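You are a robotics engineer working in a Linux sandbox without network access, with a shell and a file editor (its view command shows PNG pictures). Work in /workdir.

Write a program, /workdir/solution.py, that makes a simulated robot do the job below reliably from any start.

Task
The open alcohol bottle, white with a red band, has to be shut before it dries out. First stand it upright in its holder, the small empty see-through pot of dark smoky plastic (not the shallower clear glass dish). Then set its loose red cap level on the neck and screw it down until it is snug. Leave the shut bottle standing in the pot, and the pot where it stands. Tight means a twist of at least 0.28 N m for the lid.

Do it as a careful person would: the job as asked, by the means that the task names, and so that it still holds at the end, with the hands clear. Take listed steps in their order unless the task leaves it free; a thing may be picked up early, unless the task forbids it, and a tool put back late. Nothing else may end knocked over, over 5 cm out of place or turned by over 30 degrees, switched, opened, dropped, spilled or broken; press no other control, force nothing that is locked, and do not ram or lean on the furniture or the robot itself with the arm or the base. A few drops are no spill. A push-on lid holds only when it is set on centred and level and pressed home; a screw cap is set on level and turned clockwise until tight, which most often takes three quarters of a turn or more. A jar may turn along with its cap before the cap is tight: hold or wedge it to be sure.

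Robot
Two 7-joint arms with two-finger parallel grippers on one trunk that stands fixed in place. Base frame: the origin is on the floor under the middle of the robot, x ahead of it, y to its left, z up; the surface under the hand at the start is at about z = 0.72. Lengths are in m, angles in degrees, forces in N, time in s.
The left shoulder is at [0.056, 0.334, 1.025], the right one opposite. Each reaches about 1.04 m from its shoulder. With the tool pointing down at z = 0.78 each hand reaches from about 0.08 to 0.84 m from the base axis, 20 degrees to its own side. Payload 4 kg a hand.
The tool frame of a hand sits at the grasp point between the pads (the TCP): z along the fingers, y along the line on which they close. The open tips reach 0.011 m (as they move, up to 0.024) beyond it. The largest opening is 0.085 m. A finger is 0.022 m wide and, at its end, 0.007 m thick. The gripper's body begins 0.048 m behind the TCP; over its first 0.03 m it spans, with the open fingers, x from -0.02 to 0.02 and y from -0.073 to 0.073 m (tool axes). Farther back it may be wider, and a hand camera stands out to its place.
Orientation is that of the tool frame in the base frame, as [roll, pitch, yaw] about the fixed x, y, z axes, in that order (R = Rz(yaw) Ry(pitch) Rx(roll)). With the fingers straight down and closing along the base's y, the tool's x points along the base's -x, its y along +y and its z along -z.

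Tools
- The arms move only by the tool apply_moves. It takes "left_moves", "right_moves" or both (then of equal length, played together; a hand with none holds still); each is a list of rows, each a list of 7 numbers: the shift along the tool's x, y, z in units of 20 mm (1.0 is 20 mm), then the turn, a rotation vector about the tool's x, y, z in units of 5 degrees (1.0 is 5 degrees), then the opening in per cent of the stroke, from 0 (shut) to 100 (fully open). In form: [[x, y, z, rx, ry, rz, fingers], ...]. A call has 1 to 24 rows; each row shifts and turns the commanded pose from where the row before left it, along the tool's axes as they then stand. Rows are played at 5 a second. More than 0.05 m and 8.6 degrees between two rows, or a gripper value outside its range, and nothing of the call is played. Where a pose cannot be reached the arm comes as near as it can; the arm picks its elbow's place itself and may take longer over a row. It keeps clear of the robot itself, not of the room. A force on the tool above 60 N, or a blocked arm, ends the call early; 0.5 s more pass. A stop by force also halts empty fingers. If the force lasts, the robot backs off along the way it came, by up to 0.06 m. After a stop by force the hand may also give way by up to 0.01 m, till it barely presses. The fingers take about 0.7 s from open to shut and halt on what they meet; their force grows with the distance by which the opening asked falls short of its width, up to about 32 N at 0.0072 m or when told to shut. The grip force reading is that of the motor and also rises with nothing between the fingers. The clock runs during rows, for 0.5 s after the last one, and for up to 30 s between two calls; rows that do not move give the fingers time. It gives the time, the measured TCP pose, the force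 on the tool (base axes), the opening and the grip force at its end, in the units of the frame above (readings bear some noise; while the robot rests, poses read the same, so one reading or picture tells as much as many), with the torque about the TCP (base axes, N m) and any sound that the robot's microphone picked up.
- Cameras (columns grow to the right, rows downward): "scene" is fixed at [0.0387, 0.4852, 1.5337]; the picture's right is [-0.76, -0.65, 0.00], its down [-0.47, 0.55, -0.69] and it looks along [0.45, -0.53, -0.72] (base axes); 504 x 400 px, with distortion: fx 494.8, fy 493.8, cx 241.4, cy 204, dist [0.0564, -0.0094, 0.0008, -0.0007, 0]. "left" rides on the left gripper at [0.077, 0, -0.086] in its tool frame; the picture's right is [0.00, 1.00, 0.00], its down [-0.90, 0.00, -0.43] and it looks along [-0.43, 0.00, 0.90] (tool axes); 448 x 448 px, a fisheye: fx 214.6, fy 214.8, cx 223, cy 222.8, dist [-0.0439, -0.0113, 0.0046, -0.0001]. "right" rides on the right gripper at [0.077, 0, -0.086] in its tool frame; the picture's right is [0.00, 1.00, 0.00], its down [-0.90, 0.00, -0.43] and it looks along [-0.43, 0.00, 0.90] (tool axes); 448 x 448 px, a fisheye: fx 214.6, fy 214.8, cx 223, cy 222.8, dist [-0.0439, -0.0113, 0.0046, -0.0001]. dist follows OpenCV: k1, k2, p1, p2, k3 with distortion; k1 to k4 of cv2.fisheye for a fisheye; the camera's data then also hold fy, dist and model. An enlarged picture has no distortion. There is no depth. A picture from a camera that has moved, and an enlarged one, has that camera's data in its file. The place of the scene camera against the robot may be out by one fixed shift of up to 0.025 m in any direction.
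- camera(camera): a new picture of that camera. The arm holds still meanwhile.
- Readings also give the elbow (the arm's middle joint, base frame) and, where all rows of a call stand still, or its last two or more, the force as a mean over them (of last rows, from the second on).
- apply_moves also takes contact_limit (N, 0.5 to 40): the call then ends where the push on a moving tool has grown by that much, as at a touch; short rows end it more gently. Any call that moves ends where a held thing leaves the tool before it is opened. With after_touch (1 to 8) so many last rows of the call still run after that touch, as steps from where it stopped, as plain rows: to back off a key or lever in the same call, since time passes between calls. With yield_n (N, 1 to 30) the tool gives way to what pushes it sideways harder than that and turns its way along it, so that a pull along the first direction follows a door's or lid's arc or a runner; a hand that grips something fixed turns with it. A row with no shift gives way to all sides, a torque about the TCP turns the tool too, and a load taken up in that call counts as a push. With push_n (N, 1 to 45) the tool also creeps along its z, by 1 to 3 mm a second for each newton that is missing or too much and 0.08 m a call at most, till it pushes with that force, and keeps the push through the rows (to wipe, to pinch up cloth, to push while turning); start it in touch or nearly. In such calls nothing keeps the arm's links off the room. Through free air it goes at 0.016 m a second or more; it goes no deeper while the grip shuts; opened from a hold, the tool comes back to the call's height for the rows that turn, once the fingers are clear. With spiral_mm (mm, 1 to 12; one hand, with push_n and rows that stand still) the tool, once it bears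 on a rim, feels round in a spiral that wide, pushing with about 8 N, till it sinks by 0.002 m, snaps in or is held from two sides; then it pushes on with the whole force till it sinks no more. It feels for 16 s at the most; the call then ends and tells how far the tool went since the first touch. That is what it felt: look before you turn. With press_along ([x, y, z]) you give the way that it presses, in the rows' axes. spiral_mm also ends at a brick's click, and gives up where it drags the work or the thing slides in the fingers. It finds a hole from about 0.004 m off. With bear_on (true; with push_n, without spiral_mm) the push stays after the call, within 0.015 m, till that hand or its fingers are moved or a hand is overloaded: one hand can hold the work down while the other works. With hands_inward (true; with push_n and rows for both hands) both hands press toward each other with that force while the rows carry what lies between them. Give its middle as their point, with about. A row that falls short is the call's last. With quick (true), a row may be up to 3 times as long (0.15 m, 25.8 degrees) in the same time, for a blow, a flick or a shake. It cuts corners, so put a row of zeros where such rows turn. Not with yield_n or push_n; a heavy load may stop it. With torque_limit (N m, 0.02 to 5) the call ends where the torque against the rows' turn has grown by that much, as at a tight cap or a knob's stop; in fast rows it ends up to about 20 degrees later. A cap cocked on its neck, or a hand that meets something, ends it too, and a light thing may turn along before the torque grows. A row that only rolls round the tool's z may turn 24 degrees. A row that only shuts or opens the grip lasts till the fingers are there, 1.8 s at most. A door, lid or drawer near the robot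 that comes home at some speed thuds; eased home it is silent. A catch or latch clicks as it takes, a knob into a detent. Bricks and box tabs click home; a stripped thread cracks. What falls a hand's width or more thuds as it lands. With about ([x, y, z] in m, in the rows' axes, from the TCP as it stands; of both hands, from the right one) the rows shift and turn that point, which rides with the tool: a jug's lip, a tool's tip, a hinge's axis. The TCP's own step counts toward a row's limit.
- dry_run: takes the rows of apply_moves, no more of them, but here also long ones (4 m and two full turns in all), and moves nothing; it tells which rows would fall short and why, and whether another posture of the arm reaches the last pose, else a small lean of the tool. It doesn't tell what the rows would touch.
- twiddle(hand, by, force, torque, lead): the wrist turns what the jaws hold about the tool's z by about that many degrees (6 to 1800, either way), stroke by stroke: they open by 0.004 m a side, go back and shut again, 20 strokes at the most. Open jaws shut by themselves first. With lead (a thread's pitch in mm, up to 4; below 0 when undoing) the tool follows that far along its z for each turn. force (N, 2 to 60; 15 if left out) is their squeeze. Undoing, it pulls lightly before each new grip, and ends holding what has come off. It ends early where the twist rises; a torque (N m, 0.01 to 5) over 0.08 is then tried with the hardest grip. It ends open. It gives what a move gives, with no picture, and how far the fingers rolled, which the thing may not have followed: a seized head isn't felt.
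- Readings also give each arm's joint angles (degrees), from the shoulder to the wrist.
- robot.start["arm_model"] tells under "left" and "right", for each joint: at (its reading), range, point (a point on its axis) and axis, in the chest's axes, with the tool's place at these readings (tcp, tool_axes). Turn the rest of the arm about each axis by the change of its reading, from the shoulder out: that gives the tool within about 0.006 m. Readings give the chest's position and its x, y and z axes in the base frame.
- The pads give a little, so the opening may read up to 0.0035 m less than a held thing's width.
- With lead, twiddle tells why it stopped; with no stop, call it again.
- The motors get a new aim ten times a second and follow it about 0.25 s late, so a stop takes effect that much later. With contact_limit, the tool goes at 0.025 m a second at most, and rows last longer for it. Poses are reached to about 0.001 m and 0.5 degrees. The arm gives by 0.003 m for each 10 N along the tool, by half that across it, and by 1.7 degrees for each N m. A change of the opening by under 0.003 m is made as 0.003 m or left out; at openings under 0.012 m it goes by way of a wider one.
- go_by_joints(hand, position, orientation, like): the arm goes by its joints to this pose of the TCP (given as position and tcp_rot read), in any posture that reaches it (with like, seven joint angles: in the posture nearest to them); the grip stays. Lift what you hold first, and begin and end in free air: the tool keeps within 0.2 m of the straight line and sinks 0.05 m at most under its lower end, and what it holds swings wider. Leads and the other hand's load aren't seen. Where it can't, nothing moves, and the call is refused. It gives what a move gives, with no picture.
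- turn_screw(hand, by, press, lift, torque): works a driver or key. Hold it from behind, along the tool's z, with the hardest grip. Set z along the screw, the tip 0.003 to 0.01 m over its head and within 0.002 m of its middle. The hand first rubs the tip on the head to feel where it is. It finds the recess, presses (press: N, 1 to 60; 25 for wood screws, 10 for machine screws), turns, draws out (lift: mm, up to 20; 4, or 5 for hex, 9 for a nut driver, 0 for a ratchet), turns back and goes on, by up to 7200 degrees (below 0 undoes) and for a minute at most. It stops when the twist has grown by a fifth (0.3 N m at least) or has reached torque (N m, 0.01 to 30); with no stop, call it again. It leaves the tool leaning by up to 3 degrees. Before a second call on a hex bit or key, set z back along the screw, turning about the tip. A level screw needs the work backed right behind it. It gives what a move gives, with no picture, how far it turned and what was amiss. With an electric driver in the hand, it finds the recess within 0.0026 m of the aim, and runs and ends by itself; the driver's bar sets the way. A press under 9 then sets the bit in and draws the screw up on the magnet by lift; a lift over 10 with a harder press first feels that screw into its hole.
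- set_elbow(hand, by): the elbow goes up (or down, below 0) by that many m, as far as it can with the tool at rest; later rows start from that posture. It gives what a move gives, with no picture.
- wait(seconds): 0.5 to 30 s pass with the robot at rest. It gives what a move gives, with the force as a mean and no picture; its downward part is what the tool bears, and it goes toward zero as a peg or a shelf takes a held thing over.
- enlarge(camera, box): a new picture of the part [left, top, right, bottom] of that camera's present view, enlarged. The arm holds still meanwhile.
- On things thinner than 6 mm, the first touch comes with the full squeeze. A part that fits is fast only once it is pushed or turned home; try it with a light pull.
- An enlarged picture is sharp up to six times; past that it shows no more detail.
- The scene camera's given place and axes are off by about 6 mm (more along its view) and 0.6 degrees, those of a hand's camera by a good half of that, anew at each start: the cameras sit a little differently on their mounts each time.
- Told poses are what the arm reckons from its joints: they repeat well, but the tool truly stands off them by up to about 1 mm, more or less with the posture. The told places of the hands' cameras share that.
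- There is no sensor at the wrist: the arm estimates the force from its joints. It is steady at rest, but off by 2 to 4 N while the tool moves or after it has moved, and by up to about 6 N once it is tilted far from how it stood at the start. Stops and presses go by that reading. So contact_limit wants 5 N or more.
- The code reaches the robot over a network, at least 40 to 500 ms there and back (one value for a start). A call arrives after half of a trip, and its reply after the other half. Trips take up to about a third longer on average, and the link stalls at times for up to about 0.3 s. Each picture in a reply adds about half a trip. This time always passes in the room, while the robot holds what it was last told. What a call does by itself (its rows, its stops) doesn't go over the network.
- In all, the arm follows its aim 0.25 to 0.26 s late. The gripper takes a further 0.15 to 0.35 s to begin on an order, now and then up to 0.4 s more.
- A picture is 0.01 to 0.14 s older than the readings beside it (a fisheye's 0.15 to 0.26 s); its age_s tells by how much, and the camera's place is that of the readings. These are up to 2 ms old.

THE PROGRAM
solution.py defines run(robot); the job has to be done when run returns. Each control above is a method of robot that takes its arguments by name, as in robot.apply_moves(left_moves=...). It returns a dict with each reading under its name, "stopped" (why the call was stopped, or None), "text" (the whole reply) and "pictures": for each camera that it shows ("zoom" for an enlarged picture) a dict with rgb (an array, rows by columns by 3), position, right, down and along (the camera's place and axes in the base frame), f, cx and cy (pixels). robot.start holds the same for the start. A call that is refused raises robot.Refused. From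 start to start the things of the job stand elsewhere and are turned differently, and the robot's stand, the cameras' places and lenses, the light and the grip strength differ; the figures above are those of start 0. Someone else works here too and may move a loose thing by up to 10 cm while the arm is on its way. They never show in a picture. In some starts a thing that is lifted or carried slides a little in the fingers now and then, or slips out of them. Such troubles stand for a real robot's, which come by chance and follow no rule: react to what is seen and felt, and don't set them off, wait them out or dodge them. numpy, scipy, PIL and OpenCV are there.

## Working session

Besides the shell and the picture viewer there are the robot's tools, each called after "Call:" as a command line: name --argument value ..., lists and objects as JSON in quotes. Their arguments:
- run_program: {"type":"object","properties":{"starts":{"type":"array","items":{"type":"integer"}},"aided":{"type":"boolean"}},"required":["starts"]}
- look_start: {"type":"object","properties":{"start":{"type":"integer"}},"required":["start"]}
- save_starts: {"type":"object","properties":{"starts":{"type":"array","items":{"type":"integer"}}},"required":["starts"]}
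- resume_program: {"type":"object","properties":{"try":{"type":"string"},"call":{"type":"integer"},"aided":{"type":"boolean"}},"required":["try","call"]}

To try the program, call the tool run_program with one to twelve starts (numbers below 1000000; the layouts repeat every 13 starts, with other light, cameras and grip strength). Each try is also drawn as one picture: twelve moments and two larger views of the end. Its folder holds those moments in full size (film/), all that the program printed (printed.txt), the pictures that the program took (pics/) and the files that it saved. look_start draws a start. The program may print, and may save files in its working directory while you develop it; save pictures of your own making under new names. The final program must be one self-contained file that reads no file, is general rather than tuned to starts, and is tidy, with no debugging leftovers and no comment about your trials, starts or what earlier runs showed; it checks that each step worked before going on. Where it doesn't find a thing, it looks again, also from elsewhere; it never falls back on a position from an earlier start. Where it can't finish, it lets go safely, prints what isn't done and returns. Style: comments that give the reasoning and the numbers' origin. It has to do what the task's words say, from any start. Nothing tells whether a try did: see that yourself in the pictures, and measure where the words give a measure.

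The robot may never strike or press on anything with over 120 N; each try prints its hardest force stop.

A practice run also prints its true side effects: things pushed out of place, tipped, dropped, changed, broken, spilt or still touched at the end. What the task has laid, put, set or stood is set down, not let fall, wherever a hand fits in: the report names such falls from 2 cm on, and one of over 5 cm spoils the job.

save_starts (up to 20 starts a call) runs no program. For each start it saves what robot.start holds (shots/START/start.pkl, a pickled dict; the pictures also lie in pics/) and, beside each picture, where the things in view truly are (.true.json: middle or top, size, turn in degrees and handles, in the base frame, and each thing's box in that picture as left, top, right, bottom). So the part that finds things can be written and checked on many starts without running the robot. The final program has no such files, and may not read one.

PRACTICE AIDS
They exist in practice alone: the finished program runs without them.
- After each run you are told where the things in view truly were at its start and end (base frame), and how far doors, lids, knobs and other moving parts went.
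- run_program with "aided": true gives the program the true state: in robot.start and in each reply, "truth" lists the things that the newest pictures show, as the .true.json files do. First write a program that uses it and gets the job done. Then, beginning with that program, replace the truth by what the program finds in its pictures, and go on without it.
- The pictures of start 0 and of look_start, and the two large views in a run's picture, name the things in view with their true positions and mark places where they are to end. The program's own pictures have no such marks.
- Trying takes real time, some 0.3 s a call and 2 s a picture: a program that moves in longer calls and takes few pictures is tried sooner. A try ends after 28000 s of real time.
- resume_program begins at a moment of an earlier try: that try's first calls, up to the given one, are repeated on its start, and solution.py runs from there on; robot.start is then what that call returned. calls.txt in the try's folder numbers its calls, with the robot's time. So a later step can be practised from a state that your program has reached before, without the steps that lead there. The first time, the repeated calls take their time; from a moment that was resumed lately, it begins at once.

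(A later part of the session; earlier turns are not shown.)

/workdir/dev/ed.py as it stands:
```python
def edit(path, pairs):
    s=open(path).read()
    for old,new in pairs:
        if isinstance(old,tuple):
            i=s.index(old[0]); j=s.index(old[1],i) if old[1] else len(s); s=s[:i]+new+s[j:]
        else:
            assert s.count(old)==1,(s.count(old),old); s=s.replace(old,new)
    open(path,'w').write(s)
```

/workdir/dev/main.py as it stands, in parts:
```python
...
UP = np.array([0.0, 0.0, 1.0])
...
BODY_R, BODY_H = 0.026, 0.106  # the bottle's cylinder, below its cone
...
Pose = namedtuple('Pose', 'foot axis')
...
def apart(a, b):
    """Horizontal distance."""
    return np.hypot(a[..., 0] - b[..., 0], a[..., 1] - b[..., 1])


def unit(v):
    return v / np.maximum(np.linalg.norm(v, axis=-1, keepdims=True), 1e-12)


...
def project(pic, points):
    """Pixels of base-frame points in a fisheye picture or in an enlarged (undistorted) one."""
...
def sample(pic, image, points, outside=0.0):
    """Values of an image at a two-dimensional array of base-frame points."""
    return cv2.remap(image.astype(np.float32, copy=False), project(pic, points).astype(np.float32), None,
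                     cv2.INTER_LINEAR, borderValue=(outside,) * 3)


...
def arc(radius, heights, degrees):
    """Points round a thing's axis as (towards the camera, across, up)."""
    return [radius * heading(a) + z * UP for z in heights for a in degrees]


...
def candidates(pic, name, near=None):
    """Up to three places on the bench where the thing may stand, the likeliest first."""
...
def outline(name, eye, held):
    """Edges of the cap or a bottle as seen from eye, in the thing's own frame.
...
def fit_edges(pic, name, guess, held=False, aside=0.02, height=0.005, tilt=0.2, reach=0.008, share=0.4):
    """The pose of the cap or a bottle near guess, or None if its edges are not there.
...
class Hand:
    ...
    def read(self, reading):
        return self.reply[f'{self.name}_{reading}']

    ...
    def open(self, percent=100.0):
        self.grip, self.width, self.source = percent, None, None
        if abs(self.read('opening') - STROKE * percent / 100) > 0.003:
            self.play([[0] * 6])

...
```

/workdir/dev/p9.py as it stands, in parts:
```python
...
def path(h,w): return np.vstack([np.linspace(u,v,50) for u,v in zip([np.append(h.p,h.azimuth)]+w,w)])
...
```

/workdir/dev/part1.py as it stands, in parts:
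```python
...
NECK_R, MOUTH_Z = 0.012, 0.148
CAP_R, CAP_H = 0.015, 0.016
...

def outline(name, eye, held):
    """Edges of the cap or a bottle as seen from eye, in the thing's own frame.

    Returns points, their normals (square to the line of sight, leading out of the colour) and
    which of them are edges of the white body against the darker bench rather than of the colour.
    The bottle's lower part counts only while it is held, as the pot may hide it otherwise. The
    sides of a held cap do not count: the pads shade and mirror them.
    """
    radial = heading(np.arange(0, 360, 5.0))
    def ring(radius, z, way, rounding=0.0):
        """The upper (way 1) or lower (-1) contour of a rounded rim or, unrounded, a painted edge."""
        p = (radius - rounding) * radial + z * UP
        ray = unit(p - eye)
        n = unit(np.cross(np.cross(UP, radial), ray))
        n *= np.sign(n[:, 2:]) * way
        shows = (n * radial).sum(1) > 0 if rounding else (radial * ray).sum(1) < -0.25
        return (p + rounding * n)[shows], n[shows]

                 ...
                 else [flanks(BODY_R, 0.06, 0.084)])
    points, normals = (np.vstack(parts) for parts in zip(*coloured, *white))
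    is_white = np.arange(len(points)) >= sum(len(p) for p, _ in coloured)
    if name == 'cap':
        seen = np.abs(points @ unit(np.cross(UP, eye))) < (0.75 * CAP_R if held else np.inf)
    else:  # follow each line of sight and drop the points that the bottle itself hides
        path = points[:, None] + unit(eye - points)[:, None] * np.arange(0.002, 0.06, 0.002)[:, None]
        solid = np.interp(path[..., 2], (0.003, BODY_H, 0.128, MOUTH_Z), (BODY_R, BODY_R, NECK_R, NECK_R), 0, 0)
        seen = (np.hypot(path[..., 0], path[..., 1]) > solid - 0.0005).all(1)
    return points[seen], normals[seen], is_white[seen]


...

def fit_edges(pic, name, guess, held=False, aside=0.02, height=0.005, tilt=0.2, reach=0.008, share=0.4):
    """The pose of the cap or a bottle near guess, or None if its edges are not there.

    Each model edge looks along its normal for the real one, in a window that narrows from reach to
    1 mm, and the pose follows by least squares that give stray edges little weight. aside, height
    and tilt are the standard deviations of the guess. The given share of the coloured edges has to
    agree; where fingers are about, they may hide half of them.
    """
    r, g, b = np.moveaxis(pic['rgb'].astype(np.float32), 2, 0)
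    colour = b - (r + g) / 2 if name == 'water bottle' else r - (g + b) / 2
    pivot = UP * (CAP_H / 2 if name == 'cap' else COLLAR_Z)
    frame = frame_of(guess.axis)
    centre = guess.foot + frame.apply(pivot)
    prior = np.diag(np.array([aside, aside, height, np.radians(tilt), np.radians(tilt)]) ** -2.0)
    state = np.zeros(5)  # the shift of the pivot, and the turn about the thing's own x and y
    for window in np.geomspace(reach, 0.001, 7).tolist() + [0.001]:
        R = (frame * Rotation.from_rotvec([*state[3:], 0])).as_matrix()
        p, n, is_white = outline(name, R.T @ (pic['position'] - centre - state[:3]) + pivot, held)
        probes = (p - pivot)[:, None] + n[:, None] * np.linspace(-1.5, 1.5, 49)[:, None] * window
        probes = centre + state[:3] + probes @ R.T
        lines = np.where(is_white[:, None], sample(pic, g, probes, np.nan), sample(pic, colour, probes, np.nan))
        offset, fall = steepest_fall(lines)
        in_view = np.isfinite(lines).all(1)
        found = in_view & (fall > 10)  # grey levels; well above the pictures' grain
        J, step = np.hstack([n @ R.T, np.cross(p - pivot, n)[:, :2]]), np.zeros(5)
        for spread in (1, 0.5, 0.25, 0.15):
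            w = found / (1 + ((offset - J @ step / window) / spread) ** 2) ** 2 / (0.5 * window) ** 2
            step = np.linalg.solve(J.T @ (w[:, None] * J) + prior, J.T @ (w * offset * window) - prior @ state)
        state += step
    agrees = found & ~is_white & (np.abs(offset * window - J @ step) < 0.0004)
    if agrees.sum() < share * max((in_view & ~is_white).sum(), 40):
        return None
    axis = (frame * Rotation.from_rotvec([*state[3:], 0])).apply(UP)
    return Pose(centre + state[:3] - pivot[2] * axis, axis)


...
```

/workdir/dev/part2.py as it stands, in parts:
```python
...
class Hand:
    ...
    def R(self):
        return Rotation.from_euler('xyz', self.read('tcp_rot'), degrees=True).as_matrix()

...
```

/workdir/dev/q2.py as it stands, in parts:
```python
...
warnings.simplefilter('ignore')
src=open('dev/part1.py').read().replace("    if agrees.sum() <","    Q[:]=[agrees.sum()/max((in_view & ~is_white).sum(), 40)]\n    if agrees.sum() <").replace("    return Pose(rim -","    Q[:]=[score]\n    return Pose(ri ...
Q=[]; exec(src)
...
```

View /tmp/m.png

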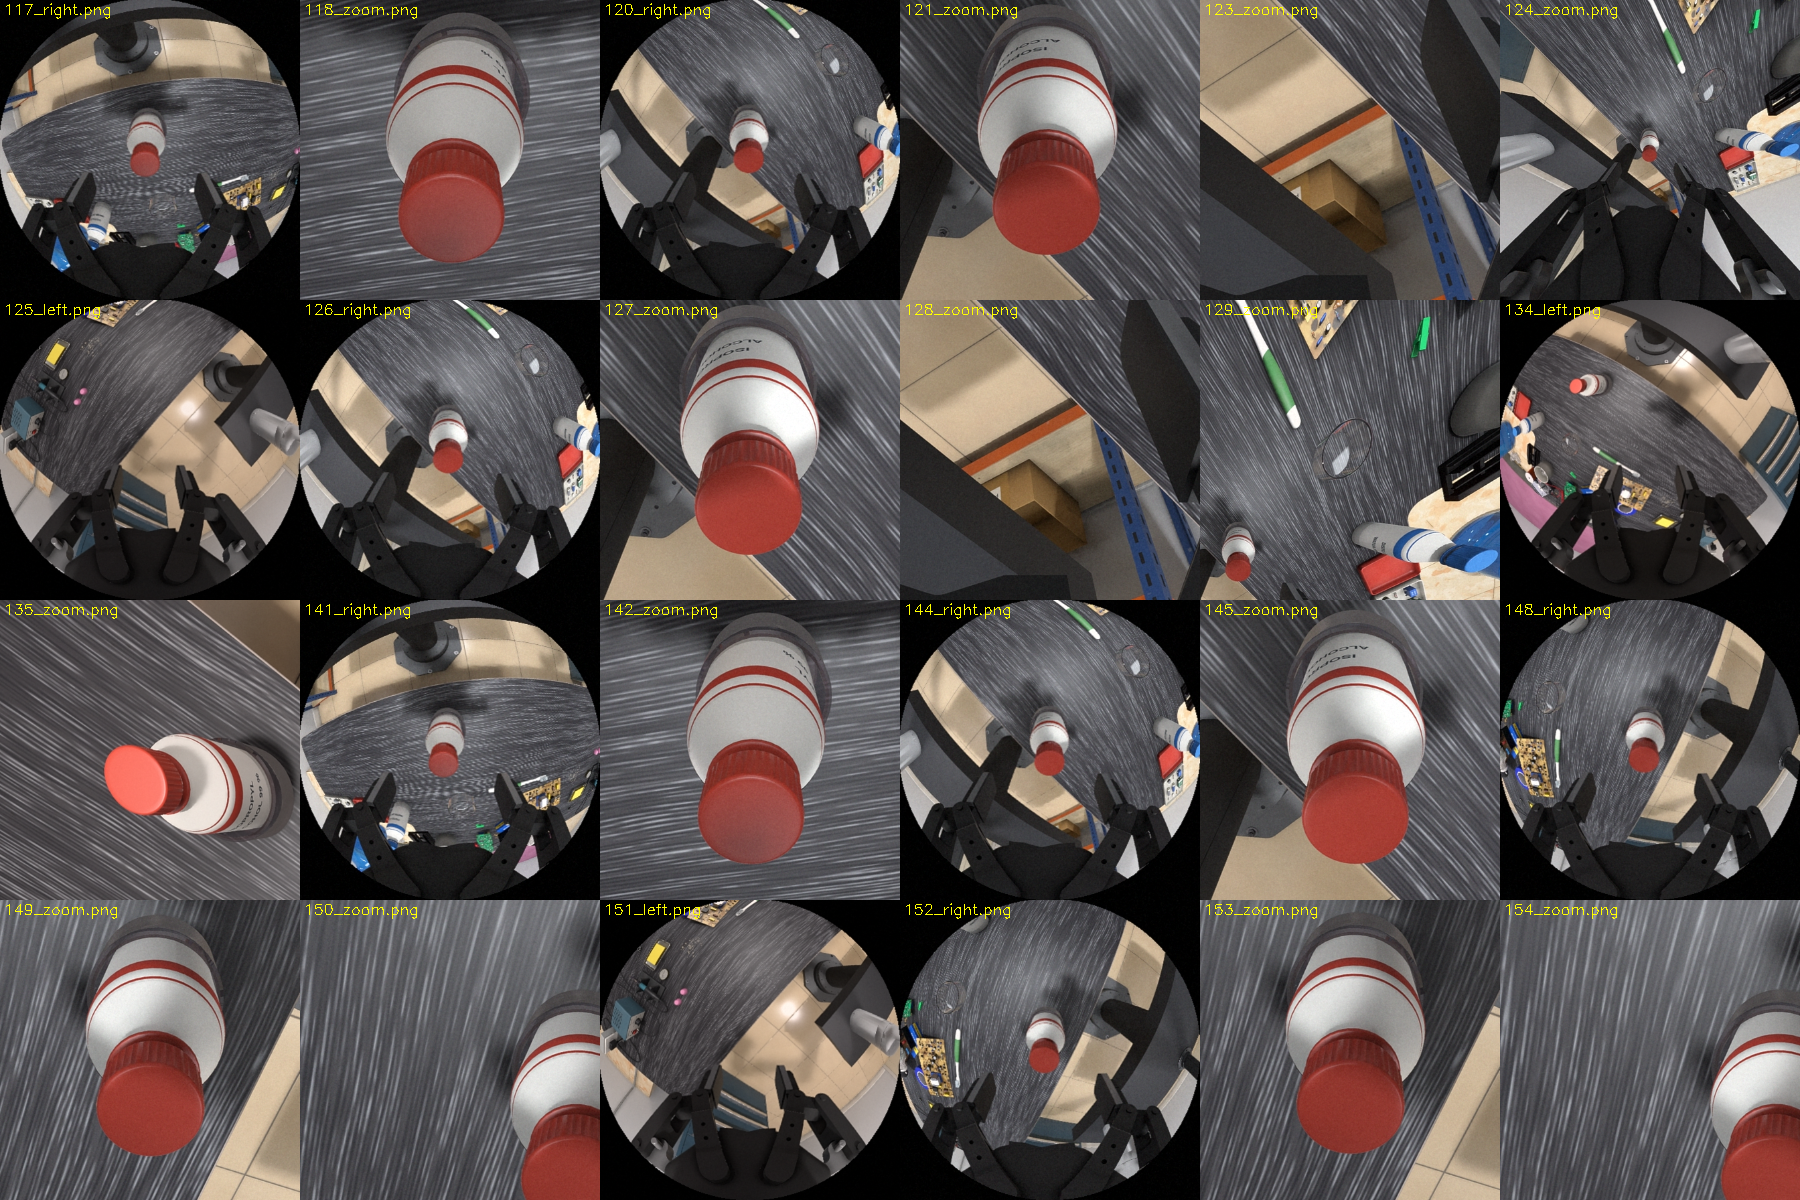

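```bash
cd /workdir && cat > dev/r1.py <<'EOF'
import json,glob,os,sys
exec(open('dev/main.py').read())
def load(f):
    p=json.load(open(f[:-4]+'.json')); p['rgb']=cv2.imread(f)[...,::-1].copy()
    for k in ('position','right','down','along'): p[k]=np.array(p[k],float)
    return p
if __name__=='__main__':
  d='runs/030_start141/pics/'
  for a,b in (('117_right','118'),('120_right','121'),('126_right','127'),('141_right','142'),('144_right','145'),('148_right','149'),('152_right','153')):
    pic=load(d+a+'.png'); z=load(d+b+'_zoom.png')
    c=candidates(pic,'bottle',np.array([.409,.08,.72]))
    out=[]
    for sh in (0.0,0.3,0.4,0.45,0.5,0.55,0.6):
        f=fit_edges(z,'bottle',Pose(c[0],UP),share=sh); out.append(f is not None)
    f=fit_edges(z,'bottle',Pose(c[0],UP),share=0)
    print(a,np.round(c[0],3),np.round(f.foot,4),out)
EOF
python3 dev/r1.py; cat runs/030_start141/printed.txt
```

```text
117_right [0.408 0.076 0.72 ] [0.4051 0.0768 0.7288] [True, True, True, True, True, True, False]
120_right [0.404 0.08  0.72 ] [0.4064 0.0837 0.7241] [True, True, True, False, False, False, False]
126_right [0.404 0.08  0.72 ] [0.4062 0.0837 0.724 ] [True, True, True, False, False, False, False]
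141_right [0.408 0.076 0.72 ] [0.4047 0.077  0.7293] [True, True, True, True, True, True, True]
144_right [0.404 0.084 0.72 ] [0.4074 0.0846 0.7281] [True, True, True, True, True, True, False]
148_right [0.412 0.084 0.72 ] [0.413  0.0803 0.7241] [True, True, True, False, False, False, False]
152_right [0.412 0.084 0.72 ] [0.4128 0.0804 0.7242] [True, True, True, False, False, False, False]
Setback: the right camera could not be calibrated.
Setback: the right camera could not be calibrated.
Setback: the right camera could not be calibrated.
Setback: the right camera could not be calibrated.
Setback: the fingers met something on their way down to the bottle.
Setback: the right camera could not be calibrated.
Setback: the right camera could not be calibrated.
Setback: the fingers met something on their way down to the bottle.
Setback: the right camera could not be calibrated.
Setback: the right camera could not be calibrated.
Setback: the right camera could not be calibrated.
Setback: the right camera could not be calibrated.
Not done: screwing the cap tight.
```

```bash
cd /workdir && cat > dev/r2.py <<'EOF'
__name__='x'; exec(open('dev/r1.py').read())
d='runs/030_start141/pics/'; ims=[]
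for a,b in (('117_right','118'),('120_right','121'),('148_right','149')):
    pic=load(d+a+'.png'); z=load(d+b+'_zoom.png')
    c=candidates(pic,'bottle',np.array([.409,.08,.72]))
    f=fit_edges(z,'bottle',Pose(c[0],UP),share=0)
    p,n,w=outline('bottle',z['position']-f.foot,False)
    uv=project(z,p+f.foot); k=1.4
    im=cv2.resize(z['rgb'][...,::-1],None,fx=k,fy=k,interpolation=cv2.INTER_CUBIC)
    for q in uv: cv2.circle(im,(int(round((q[0]+.5)*k)),int(round((q[1]+.5)*k))),1,(0,255,0),-1)
    ims.append(cv2.resize(im,(650,650))); print(len(p),w.sum(),z['rgb'].shape,z['f'])
cv2.imwrite('/tmp/m.png',np.hstack(ims))
EOF
python3 dev/r2.py
```

```text
98 24 (448, 448, 3) 762.1
89 24 (448, 448, 3) 762.1
89 24 (448, 448, 3) 759.6
```

View /tmp/m.png

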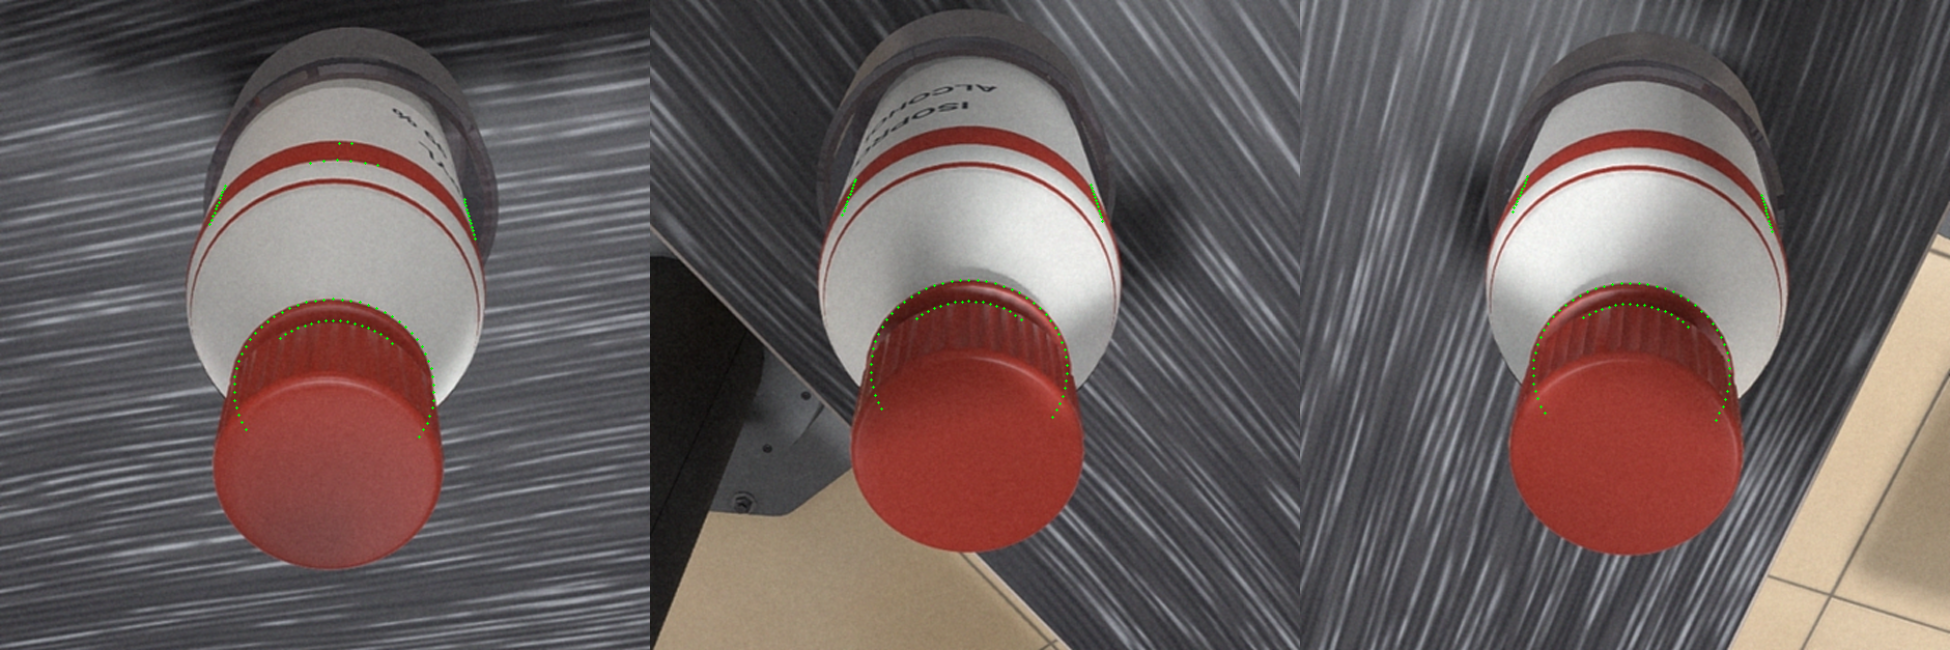

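```bash
cd /workdir && cat > dev/r3.py <<'EOF'
__name__='x'; exec(open('dev/r1.py').read())
# slanted looks: camera picture followed by a bottle zoom, 0.12..0.16 aside
d='runs/030_start141/pics/'
fs=sorted(glob.glob(d+'*.png'),key=lambda f:int(os.path.basename(f).split('_')[0]))
ims=[]
for f,g in zip(fs,fs[1:]):
    if 'zoom' in f or 'scene' in f or 'zoom' not in g: continue
    pic=load(f); b=np.array([.409,.08,.72])
    if abs(apart(pic['position'],b)-0.14)>0.02 or abs(pic['position'][2]-1.016)>0.01: continue
    z=load(g); c=candidates(pic,'bottle',b)
    if not c: continue
    p=fit_edges(z,'bottle',Pose(c[0],UP),share=0.5)
    if p is None: print(f,'none'); continue
    toward = unit((pic['position'] - p.foot) * [1, 1, 0]); frame = np.array([toward, np.cross(UP, toward), UP])
    lo,hi=(np.median(sample(pic, pic['rgb'].mean(2), p.foot + [arc(BODY_R, zz, range(-40, 41, 8))] @ frame)) for zz in ((0.026, 0.029, 0.032), (0.056, 0.062, 0.068)))
    print(os.path.basename(f),np.round(p.foot,4),'lo %.0f hi %.0f  %.2f'%(lo,hi,lo/hi))
    im=cv2.resize(z['rgb'][...,::-1],(448,448)).copy()
    for zz in ((0.026, 0.029, 0.032), (0.056, 0.062, 0.068)):
        for q in project(z,p.foot+np.array(arc(BODY_R, zz, range(-40, 41, 8)))@frame): cv2.circle(im,(int(q[0]),int(q[1])),1,(0,255,0),-1)
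    cv2.putText(im,os.path.basename(f)+' %.2f'%(lo/hi),(3,14),0,0.5,(0,255,255),1); ims.append(im)
ims=ims[:12]
while len(ims)%4: ims.append(ims[0]*0)
cv2.imwrite('/tmp/m.png',np.vstack([np.hstack(ims[i:i+4]) for i in range(0,len(ims),4)]))
EOF
python3 dev/r3.py
```

```text
010_left.png [0.5869 0.0064 0.7144] lo 120 hi 130  0.92
024_left.png [0.5857 0.0032 0.7149] lo 120 hi 116  1.04
049_left.png [0.4073 0.078  0.719 ] lo 59 hi 118  0.50
052_left.png [0.4069 0.0783 0.7191] lo 55 hi 121  0.45
216_left.png [0.4063 0.0825 0.7179] lo 54 hi 133  0.40
314_left.png [0.4093 0.0811 0.7187] lo 53 hi 139  0.38
416_left.png [0.4053 0.081  0.7181] lo 74 hi 138  0.53
511_left.png [0.4074 0.0778 0.7189] lo 91 hi 121  0.75
runs/030_start141/pics/514_left.png none
547_left.png [0.406  0.0789 0.7182] lo 66 hi 120  0.55
641_left.png [0.4054 0.0791 0.7181] lo 66 hi 120  0.55
730_left.png [0.4073 0.0783 0.7186] lo 83 hi 117  0.71
runs/030_start141/pics/733_left.png none
758_left.png [0.4058 0.0806 0.7179] lo 64 hi 141  0.45
851_left.png [0.4094 0.081  0.7184] lo 54 hi 147  0.36
932_left.png [0.4069 0.0819 0.7187] lo 56 hi 134  0.42
1033_left.png [0.408  0.0819 0.7178] lo 50 hi 131  0.38
```

View /tmp/m.png

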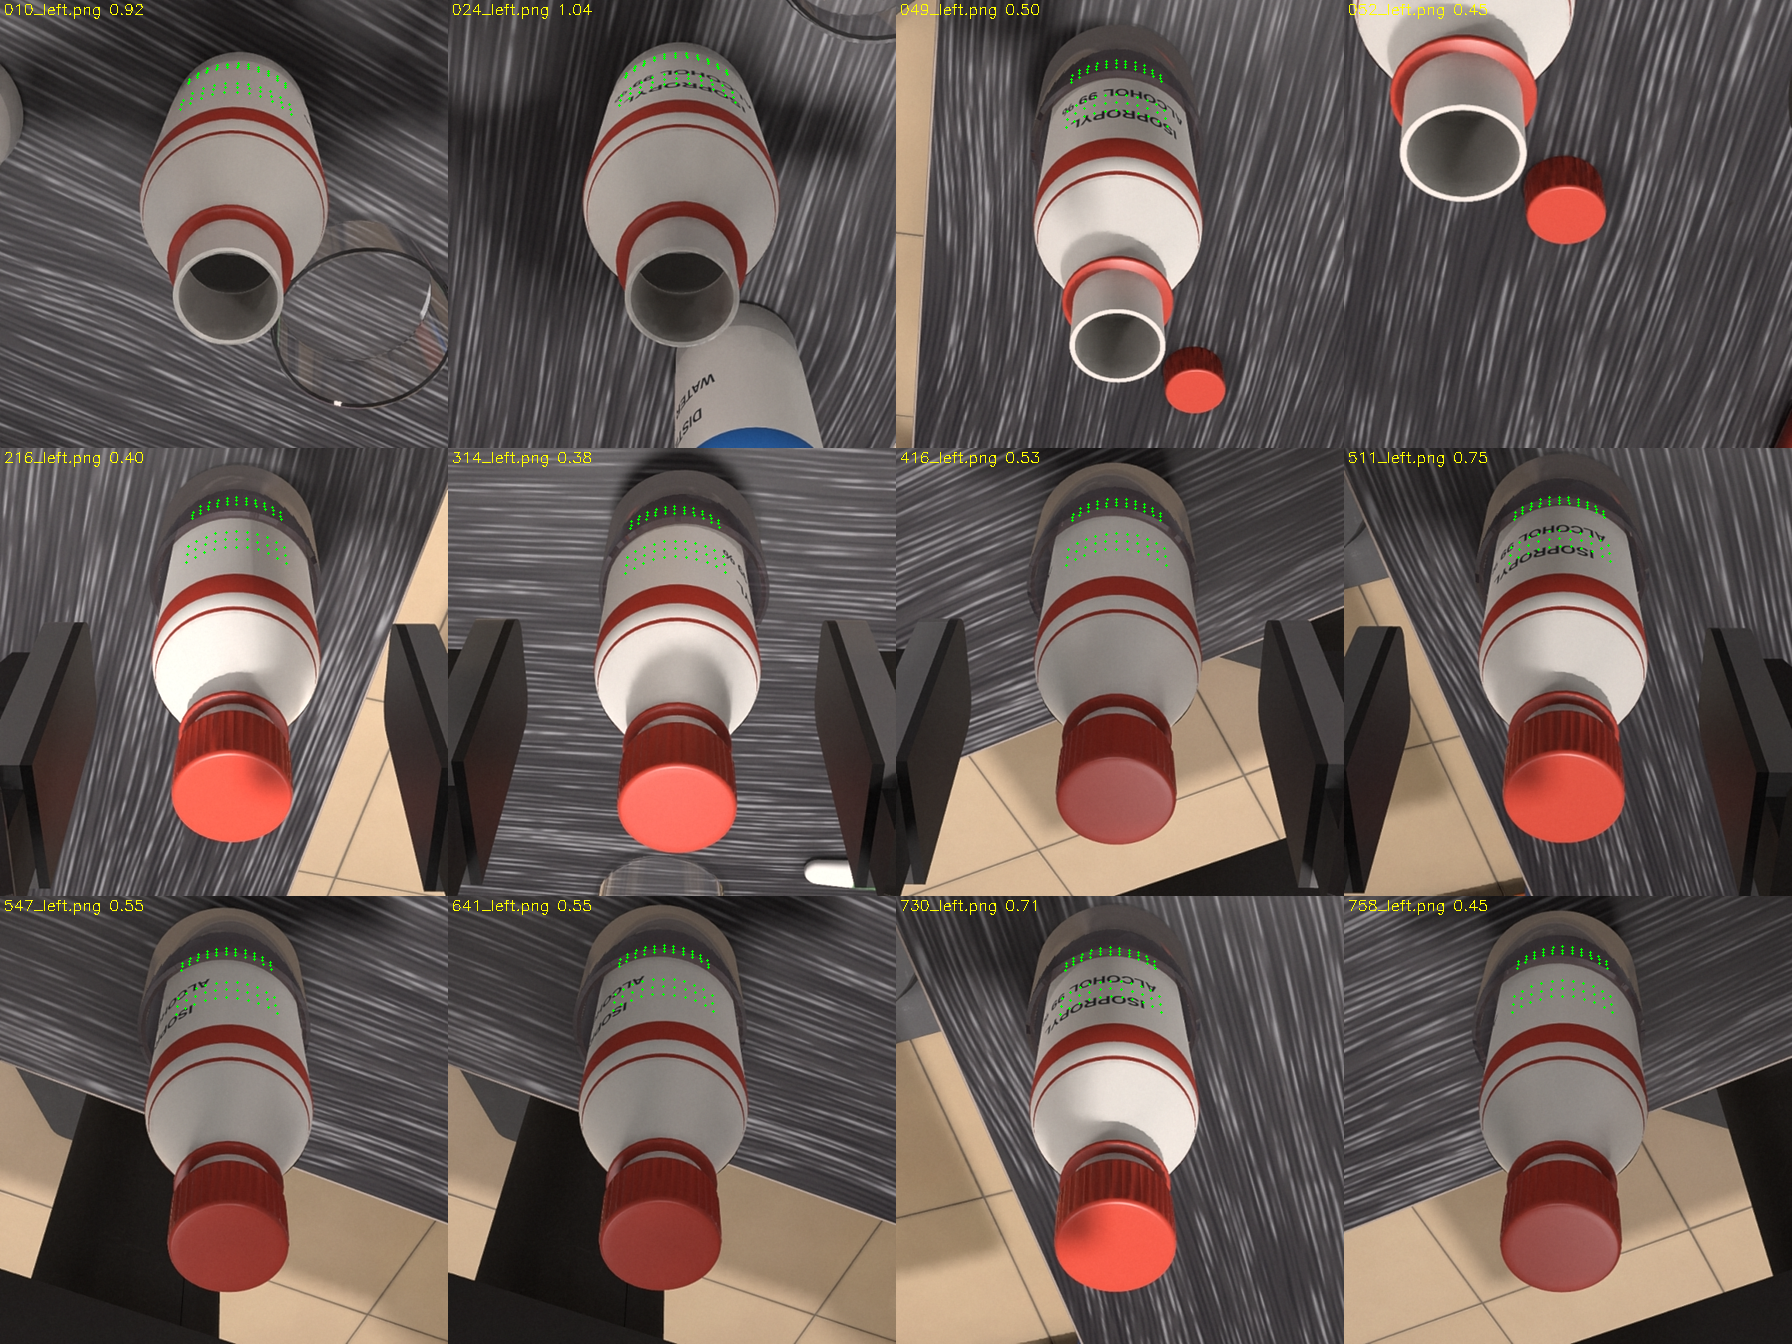

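```bash
cd /workdir && ls runs/029_start40 | head -8; grep -n -E "candidates|fit_edges" runs/029_start40/log.txt | sed -n 1,12p | cut -c1-200; grep -c . runs/029_start40/log.txt; ls runs/*/p001.pkl | wc -l; cat dev/data.py | head -30
```

```text
calls.txt
film
film.png
log.txt
p001.pkl
p002.pkl
p003.pkl
p004.pkl
1:   0.0    # candidates bottle p001 ([544.0, 76.0, 720.0], [260.0, -88.0, 720.0], [552.0, -72.0, 720.0])
2:   0.0    # fit_edges bottle p002 [544.8, 78.2, 721.9] lean 0.0
3:   0.0    # candidates pot p002 ([396.0, 132.0, 720.0], [736.0, 96.0, 720.0], [708.0, 504.0, 720.0])
5:   0.0    # candidates water bottle p003 ([568.0, -64.0, 720.0], [708.0, -104.0, 720.0], [680.0, 244.0, 720.0])
6:   0.0    # fit_edges water bottle p004 [566.5, -63.2, 719.4] lean 0.0
12:  11.7    # candidates bottle p005 ([544.0, 76.0, 720.0], [472.0, -32.0, 720.0], [548.0, -84.0, 720.0])
13:  11.7    # fit_edges bottle p006 [544.4, 77.6, 721.8] lean 0.0
15:  16.1    # candidates bottle p007 ([544.0, 76.0, 720.0], [596.0, -76.0, 720.0])
16:  16.1    # fit_edges bottle p008 [543.8, 73.2, 722.6] lean 0.1
18:  20.7    # candidates bottle p009 ([548.0, 72.0, 720.0], [556.0, -72.0, 720.0], [548.0, -136.0, 720.0])
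19:  20.7    # fit_edges bottle p010 [547.7, 74.6, 721.6] lean 0.0
26:  27.5    # candidates bottle p011 ([544.0, 76.0, 720.0], [552.0, -68.0, 720.0], [548.0, -132.0, 720.0])
222
52
import pickle,json,glob,numpy as np
def start(s):
    st=pickle.load(open(f'/workdir/shots/{s}/start.pkl','rb'))
    T={}; lids=[]
    for c in ['scene','left','right']:
        for t in json.load(open(f'/workdir/shots/{s}/pics/000_{c}.true.json'))['things']:
            n={'alcohol bottle':'bottle','smoky plastic pot':'pot','dark jar':'pot','distilled water bottle':'water','glass dish':'dish'}.get(t['name'])
            p=np.array(t.get('centre',t.get('top')))
            if t['name']=='lid' and p[2]<.75: n='cap'
            if n: T[n]=p
    return st,T
def kept(tag):
    for f in sorted(glob.glob(f'/workdir/runs/*/k[0-9][0-9][0-9]_{tag}.pkl')):
        d=pickle.load(open(f,'rb')); d['file']=f.split('/')[-2][4:]+'/'+f.split('/')[-1][:4]
        d['T']={n:np.array(t.get('centre',t.get('top'))) for n,t in d['truth'].items()}
        yield d
```

```bash
cd /workdir && cat > dev/r4.py <<'EOF'
"""dataset of bottle sightings from dev logs -> /tmp/sight.pkl"""
import re,glob,pickle,numpy as np,os
out=[]
for lg in sorted(glob.glob('runs/*/log.txt')):
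    d=os.path.dirname(lg)
    if not os.path.exists(d+'/p001.pkl'): continue
    cur=None
    for line in open(lg):
        m=re.search(r'# candidates (.*?) p(\d+) \((.*)\)',line)
        if m:
            cur=(m[1],int(m[2]),[np.array(eval(x))/1e3 for x in re.findall(r'\[[^\]]*\]',m[3])]); k=0; continue
        m=re.search(r'# fit_edges (.*?) p(\d+) (.*)',line)
        if m and cur and m[1]==cur[0] and m[1].endswith('bottle') and int(m[2])==cur[1]+1+k and k<len(cur[2]):
            z=pickle.load(open(d+'/p%03d.pkl'%int(m[2]),'rb'))
            if 'find' not in z['tag']: continue
            j=cur[1]
            while pickle.load(open(d+'/p%03d.pkl'%j,'rb'))['pic'].get('model')!='fisheye': j-=1
            out.append(dict(run=d[5:],name=m[1],guess=cur[2][k],zoom=d+'/p%03d.pkl'%int(m[2]),cam=d+'/p%03d.pkl'%j,tag=z['tag'],truth={n:np.array(t['centre']) for n,t in z['truth'].items()},old=m[3]))
            k+=1
pickle.dump(out,open('/tmp/sight.pkl','wb')); print(len(out), sum(o['old']=='None' for o in out), sum(bool(o['truth']) for o in out))
EOF
python3 dev/r4.py
cat > dev/r5.py <<'EOF'
__name__='x'; exec(open('dev/r1.py').read())
import pickle
S=pickle.load(open('/tmp/sight.pkl','rb'))
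prof={True:[],False:[]}; Z=np.arange(0.012,0.082,0.002)
def profile(pic,foot):
    toward = unit((pic['position'] - foot) * [1, 1, 0]); frame = np.array([toward, np.cross(UP, toward), UP])
    return np.median(sample(pic, pic['rgb'].mean(2), foot + np.array([arc(BODY_R, [z], range(-40, 41, 4)) for z in Z]) @ frame),1)
for s in S:
    if s['name']!='bottle' or s['old']=='None' or 'bottle' not in s['truth'] or 'pot' not in s['truth']: continue
    foot=np.array(eval(s['old'].split(' lean')[0]))/1e3
    pic=pickle.load(open(s['cam'],'rb'))['pic']; z=pickle.load(open(s['zoom'],'rb'))['pic']
    rel=pic['position']-foot; slope=np.hypot(*rel[:2])/(rel[2]-.05)
    if not (0.45<slope<0.75) or apart(foot,s['truth']['bottle'])>.012: continue
    inn=bool(apart(s['truth']['bottle'],s['truth']['pot'])<.01)
    prof[inn].append((s['run'],s['tag'],profile(pic,foot),profile(z,foot)))
d='runs/030_start141/pics/'
for n in (49,216,314,416,511,547,730,758,851,932,1033):
    pic=load(d+'%03d_left.png'%n); z=load(sorted(glob.glob(d+'%03d_zoom.png'%(n+1))+glob.glob(d+'%03d_zoom.png'%(n+2)))[0]); f=fit_edges(z,'bottle',Pose(candidates(pic,'bottle',np.array([.409,.08,.72]))[0],UP))
    prof[True].append(('141',str(n),profile(pic,f.foot),profile(z,f.foot)))
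pickle.dump((Z,prof),open('/tmp/prof.pkl','wb'))
im=np.full((700,1400,3),255,np.uint8)
for k in (0,1):
  for inn,col in ((True,(0,0,200)),(False,(200,100,0))):
    for r in prof[inn]:
        v=r[2+k]/np.median(r[2+k][Z>0.055]); cv2.polylines(im,[np.c_[k*700+Z*8000,690-v*500].astype(np.int32)],False,(0,160,0) if r[0]=='141' else col,1,cv2.LINE_AA)
  for z in range(10,90,10): cv2.putText(im,str(z),(k*700+z*8-10,695),0,.5,(0,0,0),1)
  for v in (.25,.5,.75,1): cv2.line(im,(k*700,int(690-v*500)),(k*700+60,int(690-v*500)),(0,0,0))
cv2.imwrite('/tmp/m.png',im); print(len(prof[True]),len(prof[False]))
EOF
python3 dev/r5.py
```

```text
921 268 921
116 58
```

View /tmp/m.png

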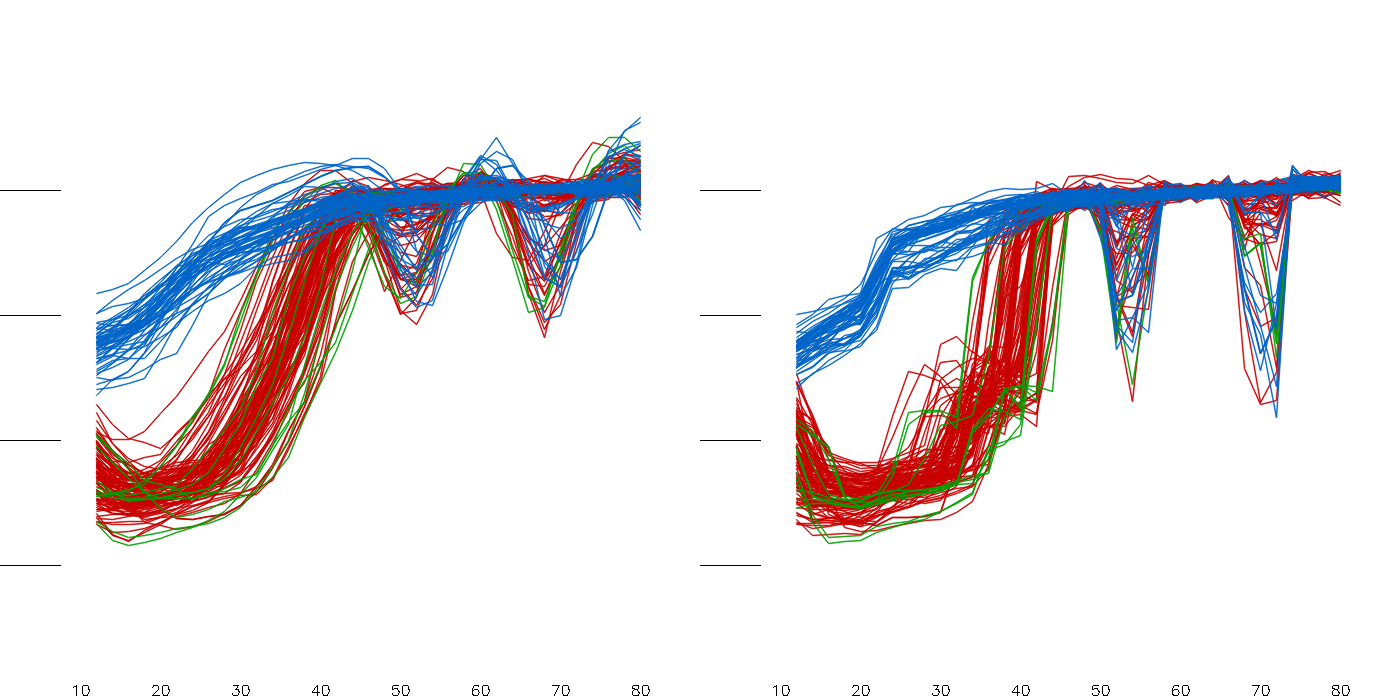

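```bash
cd /workdir && python3 - <<'EOF'
import pickle,numpy as np
Z,prof=pickle.load(open('/tmp/prof.pkl','rb'))
def idx(zs): return [int(np.argmin(abs(Z-z))) for z in zs]
for lo in ((.018,.02,.022),(.02,.022,.024),(.022,.024,.026),(.022,)):
  for hi in ((.046,.062,.078),(.06,.062,.076)):
    r={k:np.array([np.median(p[2][idx(lo)])/np.median(p[2][idx(hi)]) for p in prof[k]]) for k in prof}
    print(lo,hi,'in',np.round(np.sort(r[True])[[0,58,-3,-2,-1]],2),'out',np.round(np.sort(r[False])[[0,1,2,29,-1]],2))
EOF
cat > dev/e_c.py <<'EOF'
import sys; sys.path.insert(0,'dev')
from ed import edit
edit('dev/part1.py', [
("def outline(name, eye, held):", "def outline(name, eye, held, capped):"),
("(radial * ray).sum(1) < -0.25", "(radial * ray).sum(1) < -FACING"),
("""        seen = (np.hypot(path""", """        if capped:  # wherever on its thread the cap is
            solid[np.abs(path[..., 2] - MOUTH_Z + 0.003) < 0.01] = CAP_R + 0.001
        seen = (np.hypot(path"""),
("def fit_edges(pic, name, guess, held=False, aside", "def fit_edges(pic, name, guess, held=False, capped=False, aside"),
("+ pivot, held)", "+ pivot, held, capped)"),
])
EOF
cp dev/part1.py /tmp/part1_old.py; cp dev/part2.py /tmp/part2_old.py; cp dev/part3.py /tmp/part3_old.py; cp solution.py dev/final_v1.py
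python3 dev/e_c.py; cat dev/part1.py dev/part2.py dev/part3.py > /tmp/exp.py
cat > dev/r6.py <<'EOF'
import pickle,sys
src=open('/tmp/exp.py').read().replace("    if agrees.sum() < share","    LAST[:]=[agrees.sum(),(in_view & ~is_white).sum()]\n    if agrees.sum() < share")
exec(src); LAST=[]
S=pickle.load(open('/tmp/sight.pkl','rb')); FACING=float(sys.argv[1]); R=[]
for s in S:
    z=pickle.load(open(s['zoom'],'rb'))['pic']; T=s['truth']; t=T.get('bottle' if s['name']=='bottle' else 'water')
    if t is None: continue
    r=dict(s); r['t']=t-0.074*UP; r['real']=apart(s['guess'],t)<0.02
    r['capped']=s['name']!='bottle' or ('cap' in T and apart(T['cap'],t)<.005 and .86<T['cap'][2]<.874)
    rel=z['position']-r['t']; r['slope']=np.hypot(*rel[:2])/(rel[2]-.1)
    for c in (False,True):
        try: f=fit_edges(z,s['name'],Pose(s['guess'],UP),capped=c,share=0); r[c]=(f.foot,LAST[0],LAST[1])
        except Exception as e: r[c]=(np.zeros(3),0,0); print('EXC',type(e),e)
    R.append(r)
pickle.dump(R,open('/tmp/R%s.pkl'%sys.argv[1],'wb'))
EOF
(python3 dev/r6.py 0.25 | sort | uniq -c) & (python3 dev/r6.py 0.15 | sort | uniq -c); wait
```

```text
(0.018, 0.02, 0.022) (0.046, 0.062, 0.078) in [0.3  0.4  0.49 0.49 0.55] out [0.67 0.67 0.68 0.77 0.86]
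(0.018, 0.02, 0.022) (0.06, 0.062, 0.076) in [0.3  0.4  0.47 0.49 0.54] out [0.67 0.68 0.7  0.77 0.84]
(0.02, 0.022, 0.024) (0.046, 0.062, 0.078) in [0.32 0.41 0.51 0.51 0.59] out [0.68 0.71 0.73 0.8  0.88]
(0.02, 0.022, 0.024) (0.06, 0.062, 0.076) in [0.32 0.4  0.5  0.51 0.57] out [0.68 0.73 0.74 0.8  0.88]
(0.022, 0.024, 0.026) (0.046, 0.062, 0.078) in [0.33 0.42 0.55 0.55 0.63] out [0.74 0.75 0.76 0.83 0.91]
(0.022, 0.024, 0.026) (0.06, 0.062, 0.076) in [0.33 0.41 0.54 0.54 0.61] out [0.74 0.77 0.77 0.84 0.91]
(0.022,) (0.046, 0.062, 0.078) in [0.32 0.4  0.51 0.51 0.59] out [0.68 0.71 0.73 0.8  0.88]
(0.022,) (0.06, 0.062, 0.076) in [0.32 0.4  0.5  0.51 0.57] out [0.68 0.73 0.74 0.8  0.88]
      1 
      1 EXC <class 'cv2.error'> OpenCV(4.12.0) /io/opencv/modules/imgproc/src/imgwarp.cpp:1703: error: (-215:Assertion failed) !_map1.empty() in function 'remap'
      1 
      1 EXC <class 'cv2.error'> OpenCV(4.12.0) /io/opencv/modules/imgproc/src/imgwarp.cpp:1703: error: (-215:Assertion failed) !_map1.empty() in function 'remap'
```

```bash
cd /workdir && cat > dev/r7.py <<'EOF'
import pickle,numpy as np,sys
for F in sys.argv[1:]:
    R=pickle.load(open('/tmp/R%s.pkl'%F,'rb')); print('FACING',F)
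    for label,sel in (('open steep',lambda r:r['real'] and not r['capped'] and r['slope']<.3),('open mid',lambda r:r['real'] and not r['capped'] and .3<=r['slope']<.5),('open slant',lambda r:r['real'] and not r['capped'] and r['slope']>=.5),
        ('capped steep',lambda r:r['real'] and r['capped'] and r['slope']<.3),('capped mid',lambda r:r['real'] and r['capped'] and .3<=r['slope']<.5),('capped slant',lambda r:r['real'] and r['capped'] and r['slope']>=.5 and r['name']=='bottle'),('water slant',lambda r:r['real'] and r['slope']>=.5 and r['name']!='bottle'),('false',lambda r:not r['real'])):
        X=[r for r in R if sel(r)]
        if not X: continue
        for c in (False,True):
            sh=np.array([r[c][1]/max(r[c][2],40) for r in X]); n=np.array([r[c][2] for r in X]); e=np.array([r[c][0]-r['t'] for r in X])*1e3
            print('%-13s n%4d model %-6s share'%(label,len(X),'capped' if c else 'open'),np.round(np.percentile(sh,[0,2,10,50,90,98,100]),2),'pts',np.percentile(n,[0,50]),'' if label=='false' else 'xy err %.1f z %.1f+-%.1f'%(np.median(np.hypot(e[:,0],e[:,1])),np.median(e[:,2]),e[:,2].std()))
EOF
python3 dev/r7.py 0.25 0.15
```

```text
FACING 0.25
open steep    n   3 model open   share [0.   0.03 0.17 0.87 0.93 0.95 0.95] pts [51. 59.] xy err 1.4 z 0.4+-0.2
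open steep    n   3 model capped share [0.   0.02 0.1  0.5  0.54 0.55 0.55] pts [ 0. 20.] xy err 1.2 z -0.3+-1.8
open mid      n 246 model open   share [0.86 0.9  0.94 0.97 0.99 0.99 1.  ] pts [61. 72.] xy err 2.0 z 0.7+-2.8
open mid      n 246 model capped share [0.57 0.67 0.68 0.78 1.   1.   1.  ] pts [23. 33.] xy err 2.0 z 0.9+-2.2
open slant    n 161 model open   share [0.1  0.71 0.94 0.98 1.   1.   1.  ] pts [101. 117.] xy err 1.9 z -0.2+-2.1
open slant    n 161 model capped share [0.08 0.73 0.97 1.   1.   1.   1.  ] pts [60. 75.] xy err 2.0 z -1.0+-2.0
capped steep  n   5 model open   share [0.08 0.11 0.25 0.53 0.56 0.57 0.57] pts [50. 51.] xy err 1.8 z -2.2+-2.7
capped steep  n   5 model capped share [0.   0.   0.   0.   0.24 0.37 0.4 ] pts [0. 0.] xy err 1.9 z -0.0+-2.7
capped mid    n  68 model open   share [0.51 0.52 0.53 0.59 0.64 0.67 0.69] pts [64.  73.5] xy err 1.6 z 0.3+-1.4
capped mid    n  68 model capped share [0.68 0.68 0.68 0.82 1.   1.   1.  ] pts [27. 35.] xy err 1.6 z -0.7+-1.7
capped slant  n  49 model open   share [0.67 0.68 0.68 0.69 0.7  0.7  0.71] pts [108. 116.] xy err 1.4 z -1.0+-1.0
capped slant  n  49 model capped share [0.96 1.   1.   1.   1.   1.   1.  ] pts [66. 75.] xy err 1.4 z -1.2+-1.0
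water slant   n 167 model open   share [0.   0.09 0.34 0.68 0.75 0.88 1.  ] pts [ 45. 128.] xy err 2.1 z -1.3+-1.9
water slant   n 167 model capped share [0.   0.07 0.4  0.82 1.   1.   1.  ] pts [ 45. 106.] xy err 2.1 z -1.5+-1.9
false         n 220 model open   share [0.   0.   0.   0.05 0.11 0.16 0.28] pts [ 50. 132.] 
false         n 220 model capped share [0.   0.   0.   0.05 0.13 0.18 0.22] pts [  0.  113.5] 
FACING 0.15
open steep    n   3 model open   share [0.   0.04 0.18 0.9  0.96 0.97 0.97] pts [58. 93.] xy err 1.4 z 0.4+-0.2
open steep    n   3 model capped share [0.   0.04 0.2  1.   1.   1.   1.  ] pts [ 0. 42.] xy err 1.6 z 0.0+-0.3
open mid      n 246 model open   share [0.88 0.96 0.98 0.98 0.99 0.99 1.  ] pts [ 89. 107.] xy err 2.1 z 0.1+-2.9
open mid      n 246 model capped share [0.95 1.   1.   1.   1.   1.   1.  ] pts [46. 62.] xy err 2.0 z 0.1+-2.6
open slant    n 161 model open   share [0.1  0.68 0.94 0.98 1.   1.   1.  ] pts [119. 130.] xy err 1.9 z -0.2+-2.1
open slant    n 161 model capped share [0.06 0.69 0.97 1.   1.   1.   1.  ] pts [74. 84.] xy err 2.0 z -1.0+-2.0
capped steep  n   5 model open   share [0.06 0.08 0.16 0.48 0.5  0.51 0.51] pts [60. 61.] xy err 1.7 z -2.1+-4.0
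capped steep  n   5 model capped share [0.   0.   0.   0.   0.23 0.34 0.38] pts [0. 0.] xy err 1.9 z -0.0+-2.7
capped mid    n  68 model open   share [0.65 0.65 0.66 0.67 0.68 0.69 0.69] pts [101. 108.] xy err 1.5 z -0.9+-1.6
capped mid    n  68 model capped share [0.94 0.99 1.   1.   1.   1.   1.  ] pts [57.  62.5] xy err 1.6 z -1.0+-1.6
capped slant  n  49 model open   share [0.65 0.67 0.68 0.69 0.7  0.71 0.72] pts [125. 129.] xy err 1.4 z -1.0+-1.0
capped slant  n  49 model capped share [0.95 1.   1.   1.   1.   1.   1.  ] pts [79. 83.] xy err 1.4 z -1.1+-1.0
water slant   n 167 model open   share [0.   0.08 0.34 0.69 0.74 0.89 0.98] pts [ 54. 136.] xy err 2.1 z -1.3+-1.9
water slant   n 167 model capped share [0.   0.07 0.41 0.83 1.   1.   1.  ] pts [ 54. 112.] xy err 2.1 z -1.5+-1.9
false         n 220 model open   share [0.   0.   0.   0.05 0.11 0.14 0.16] pts [ 50. 141.] 
false         n 220 model capped share [0.   0.   0.   0.05 0.13 0.16 0.22] pts [  0. 120.] 
```

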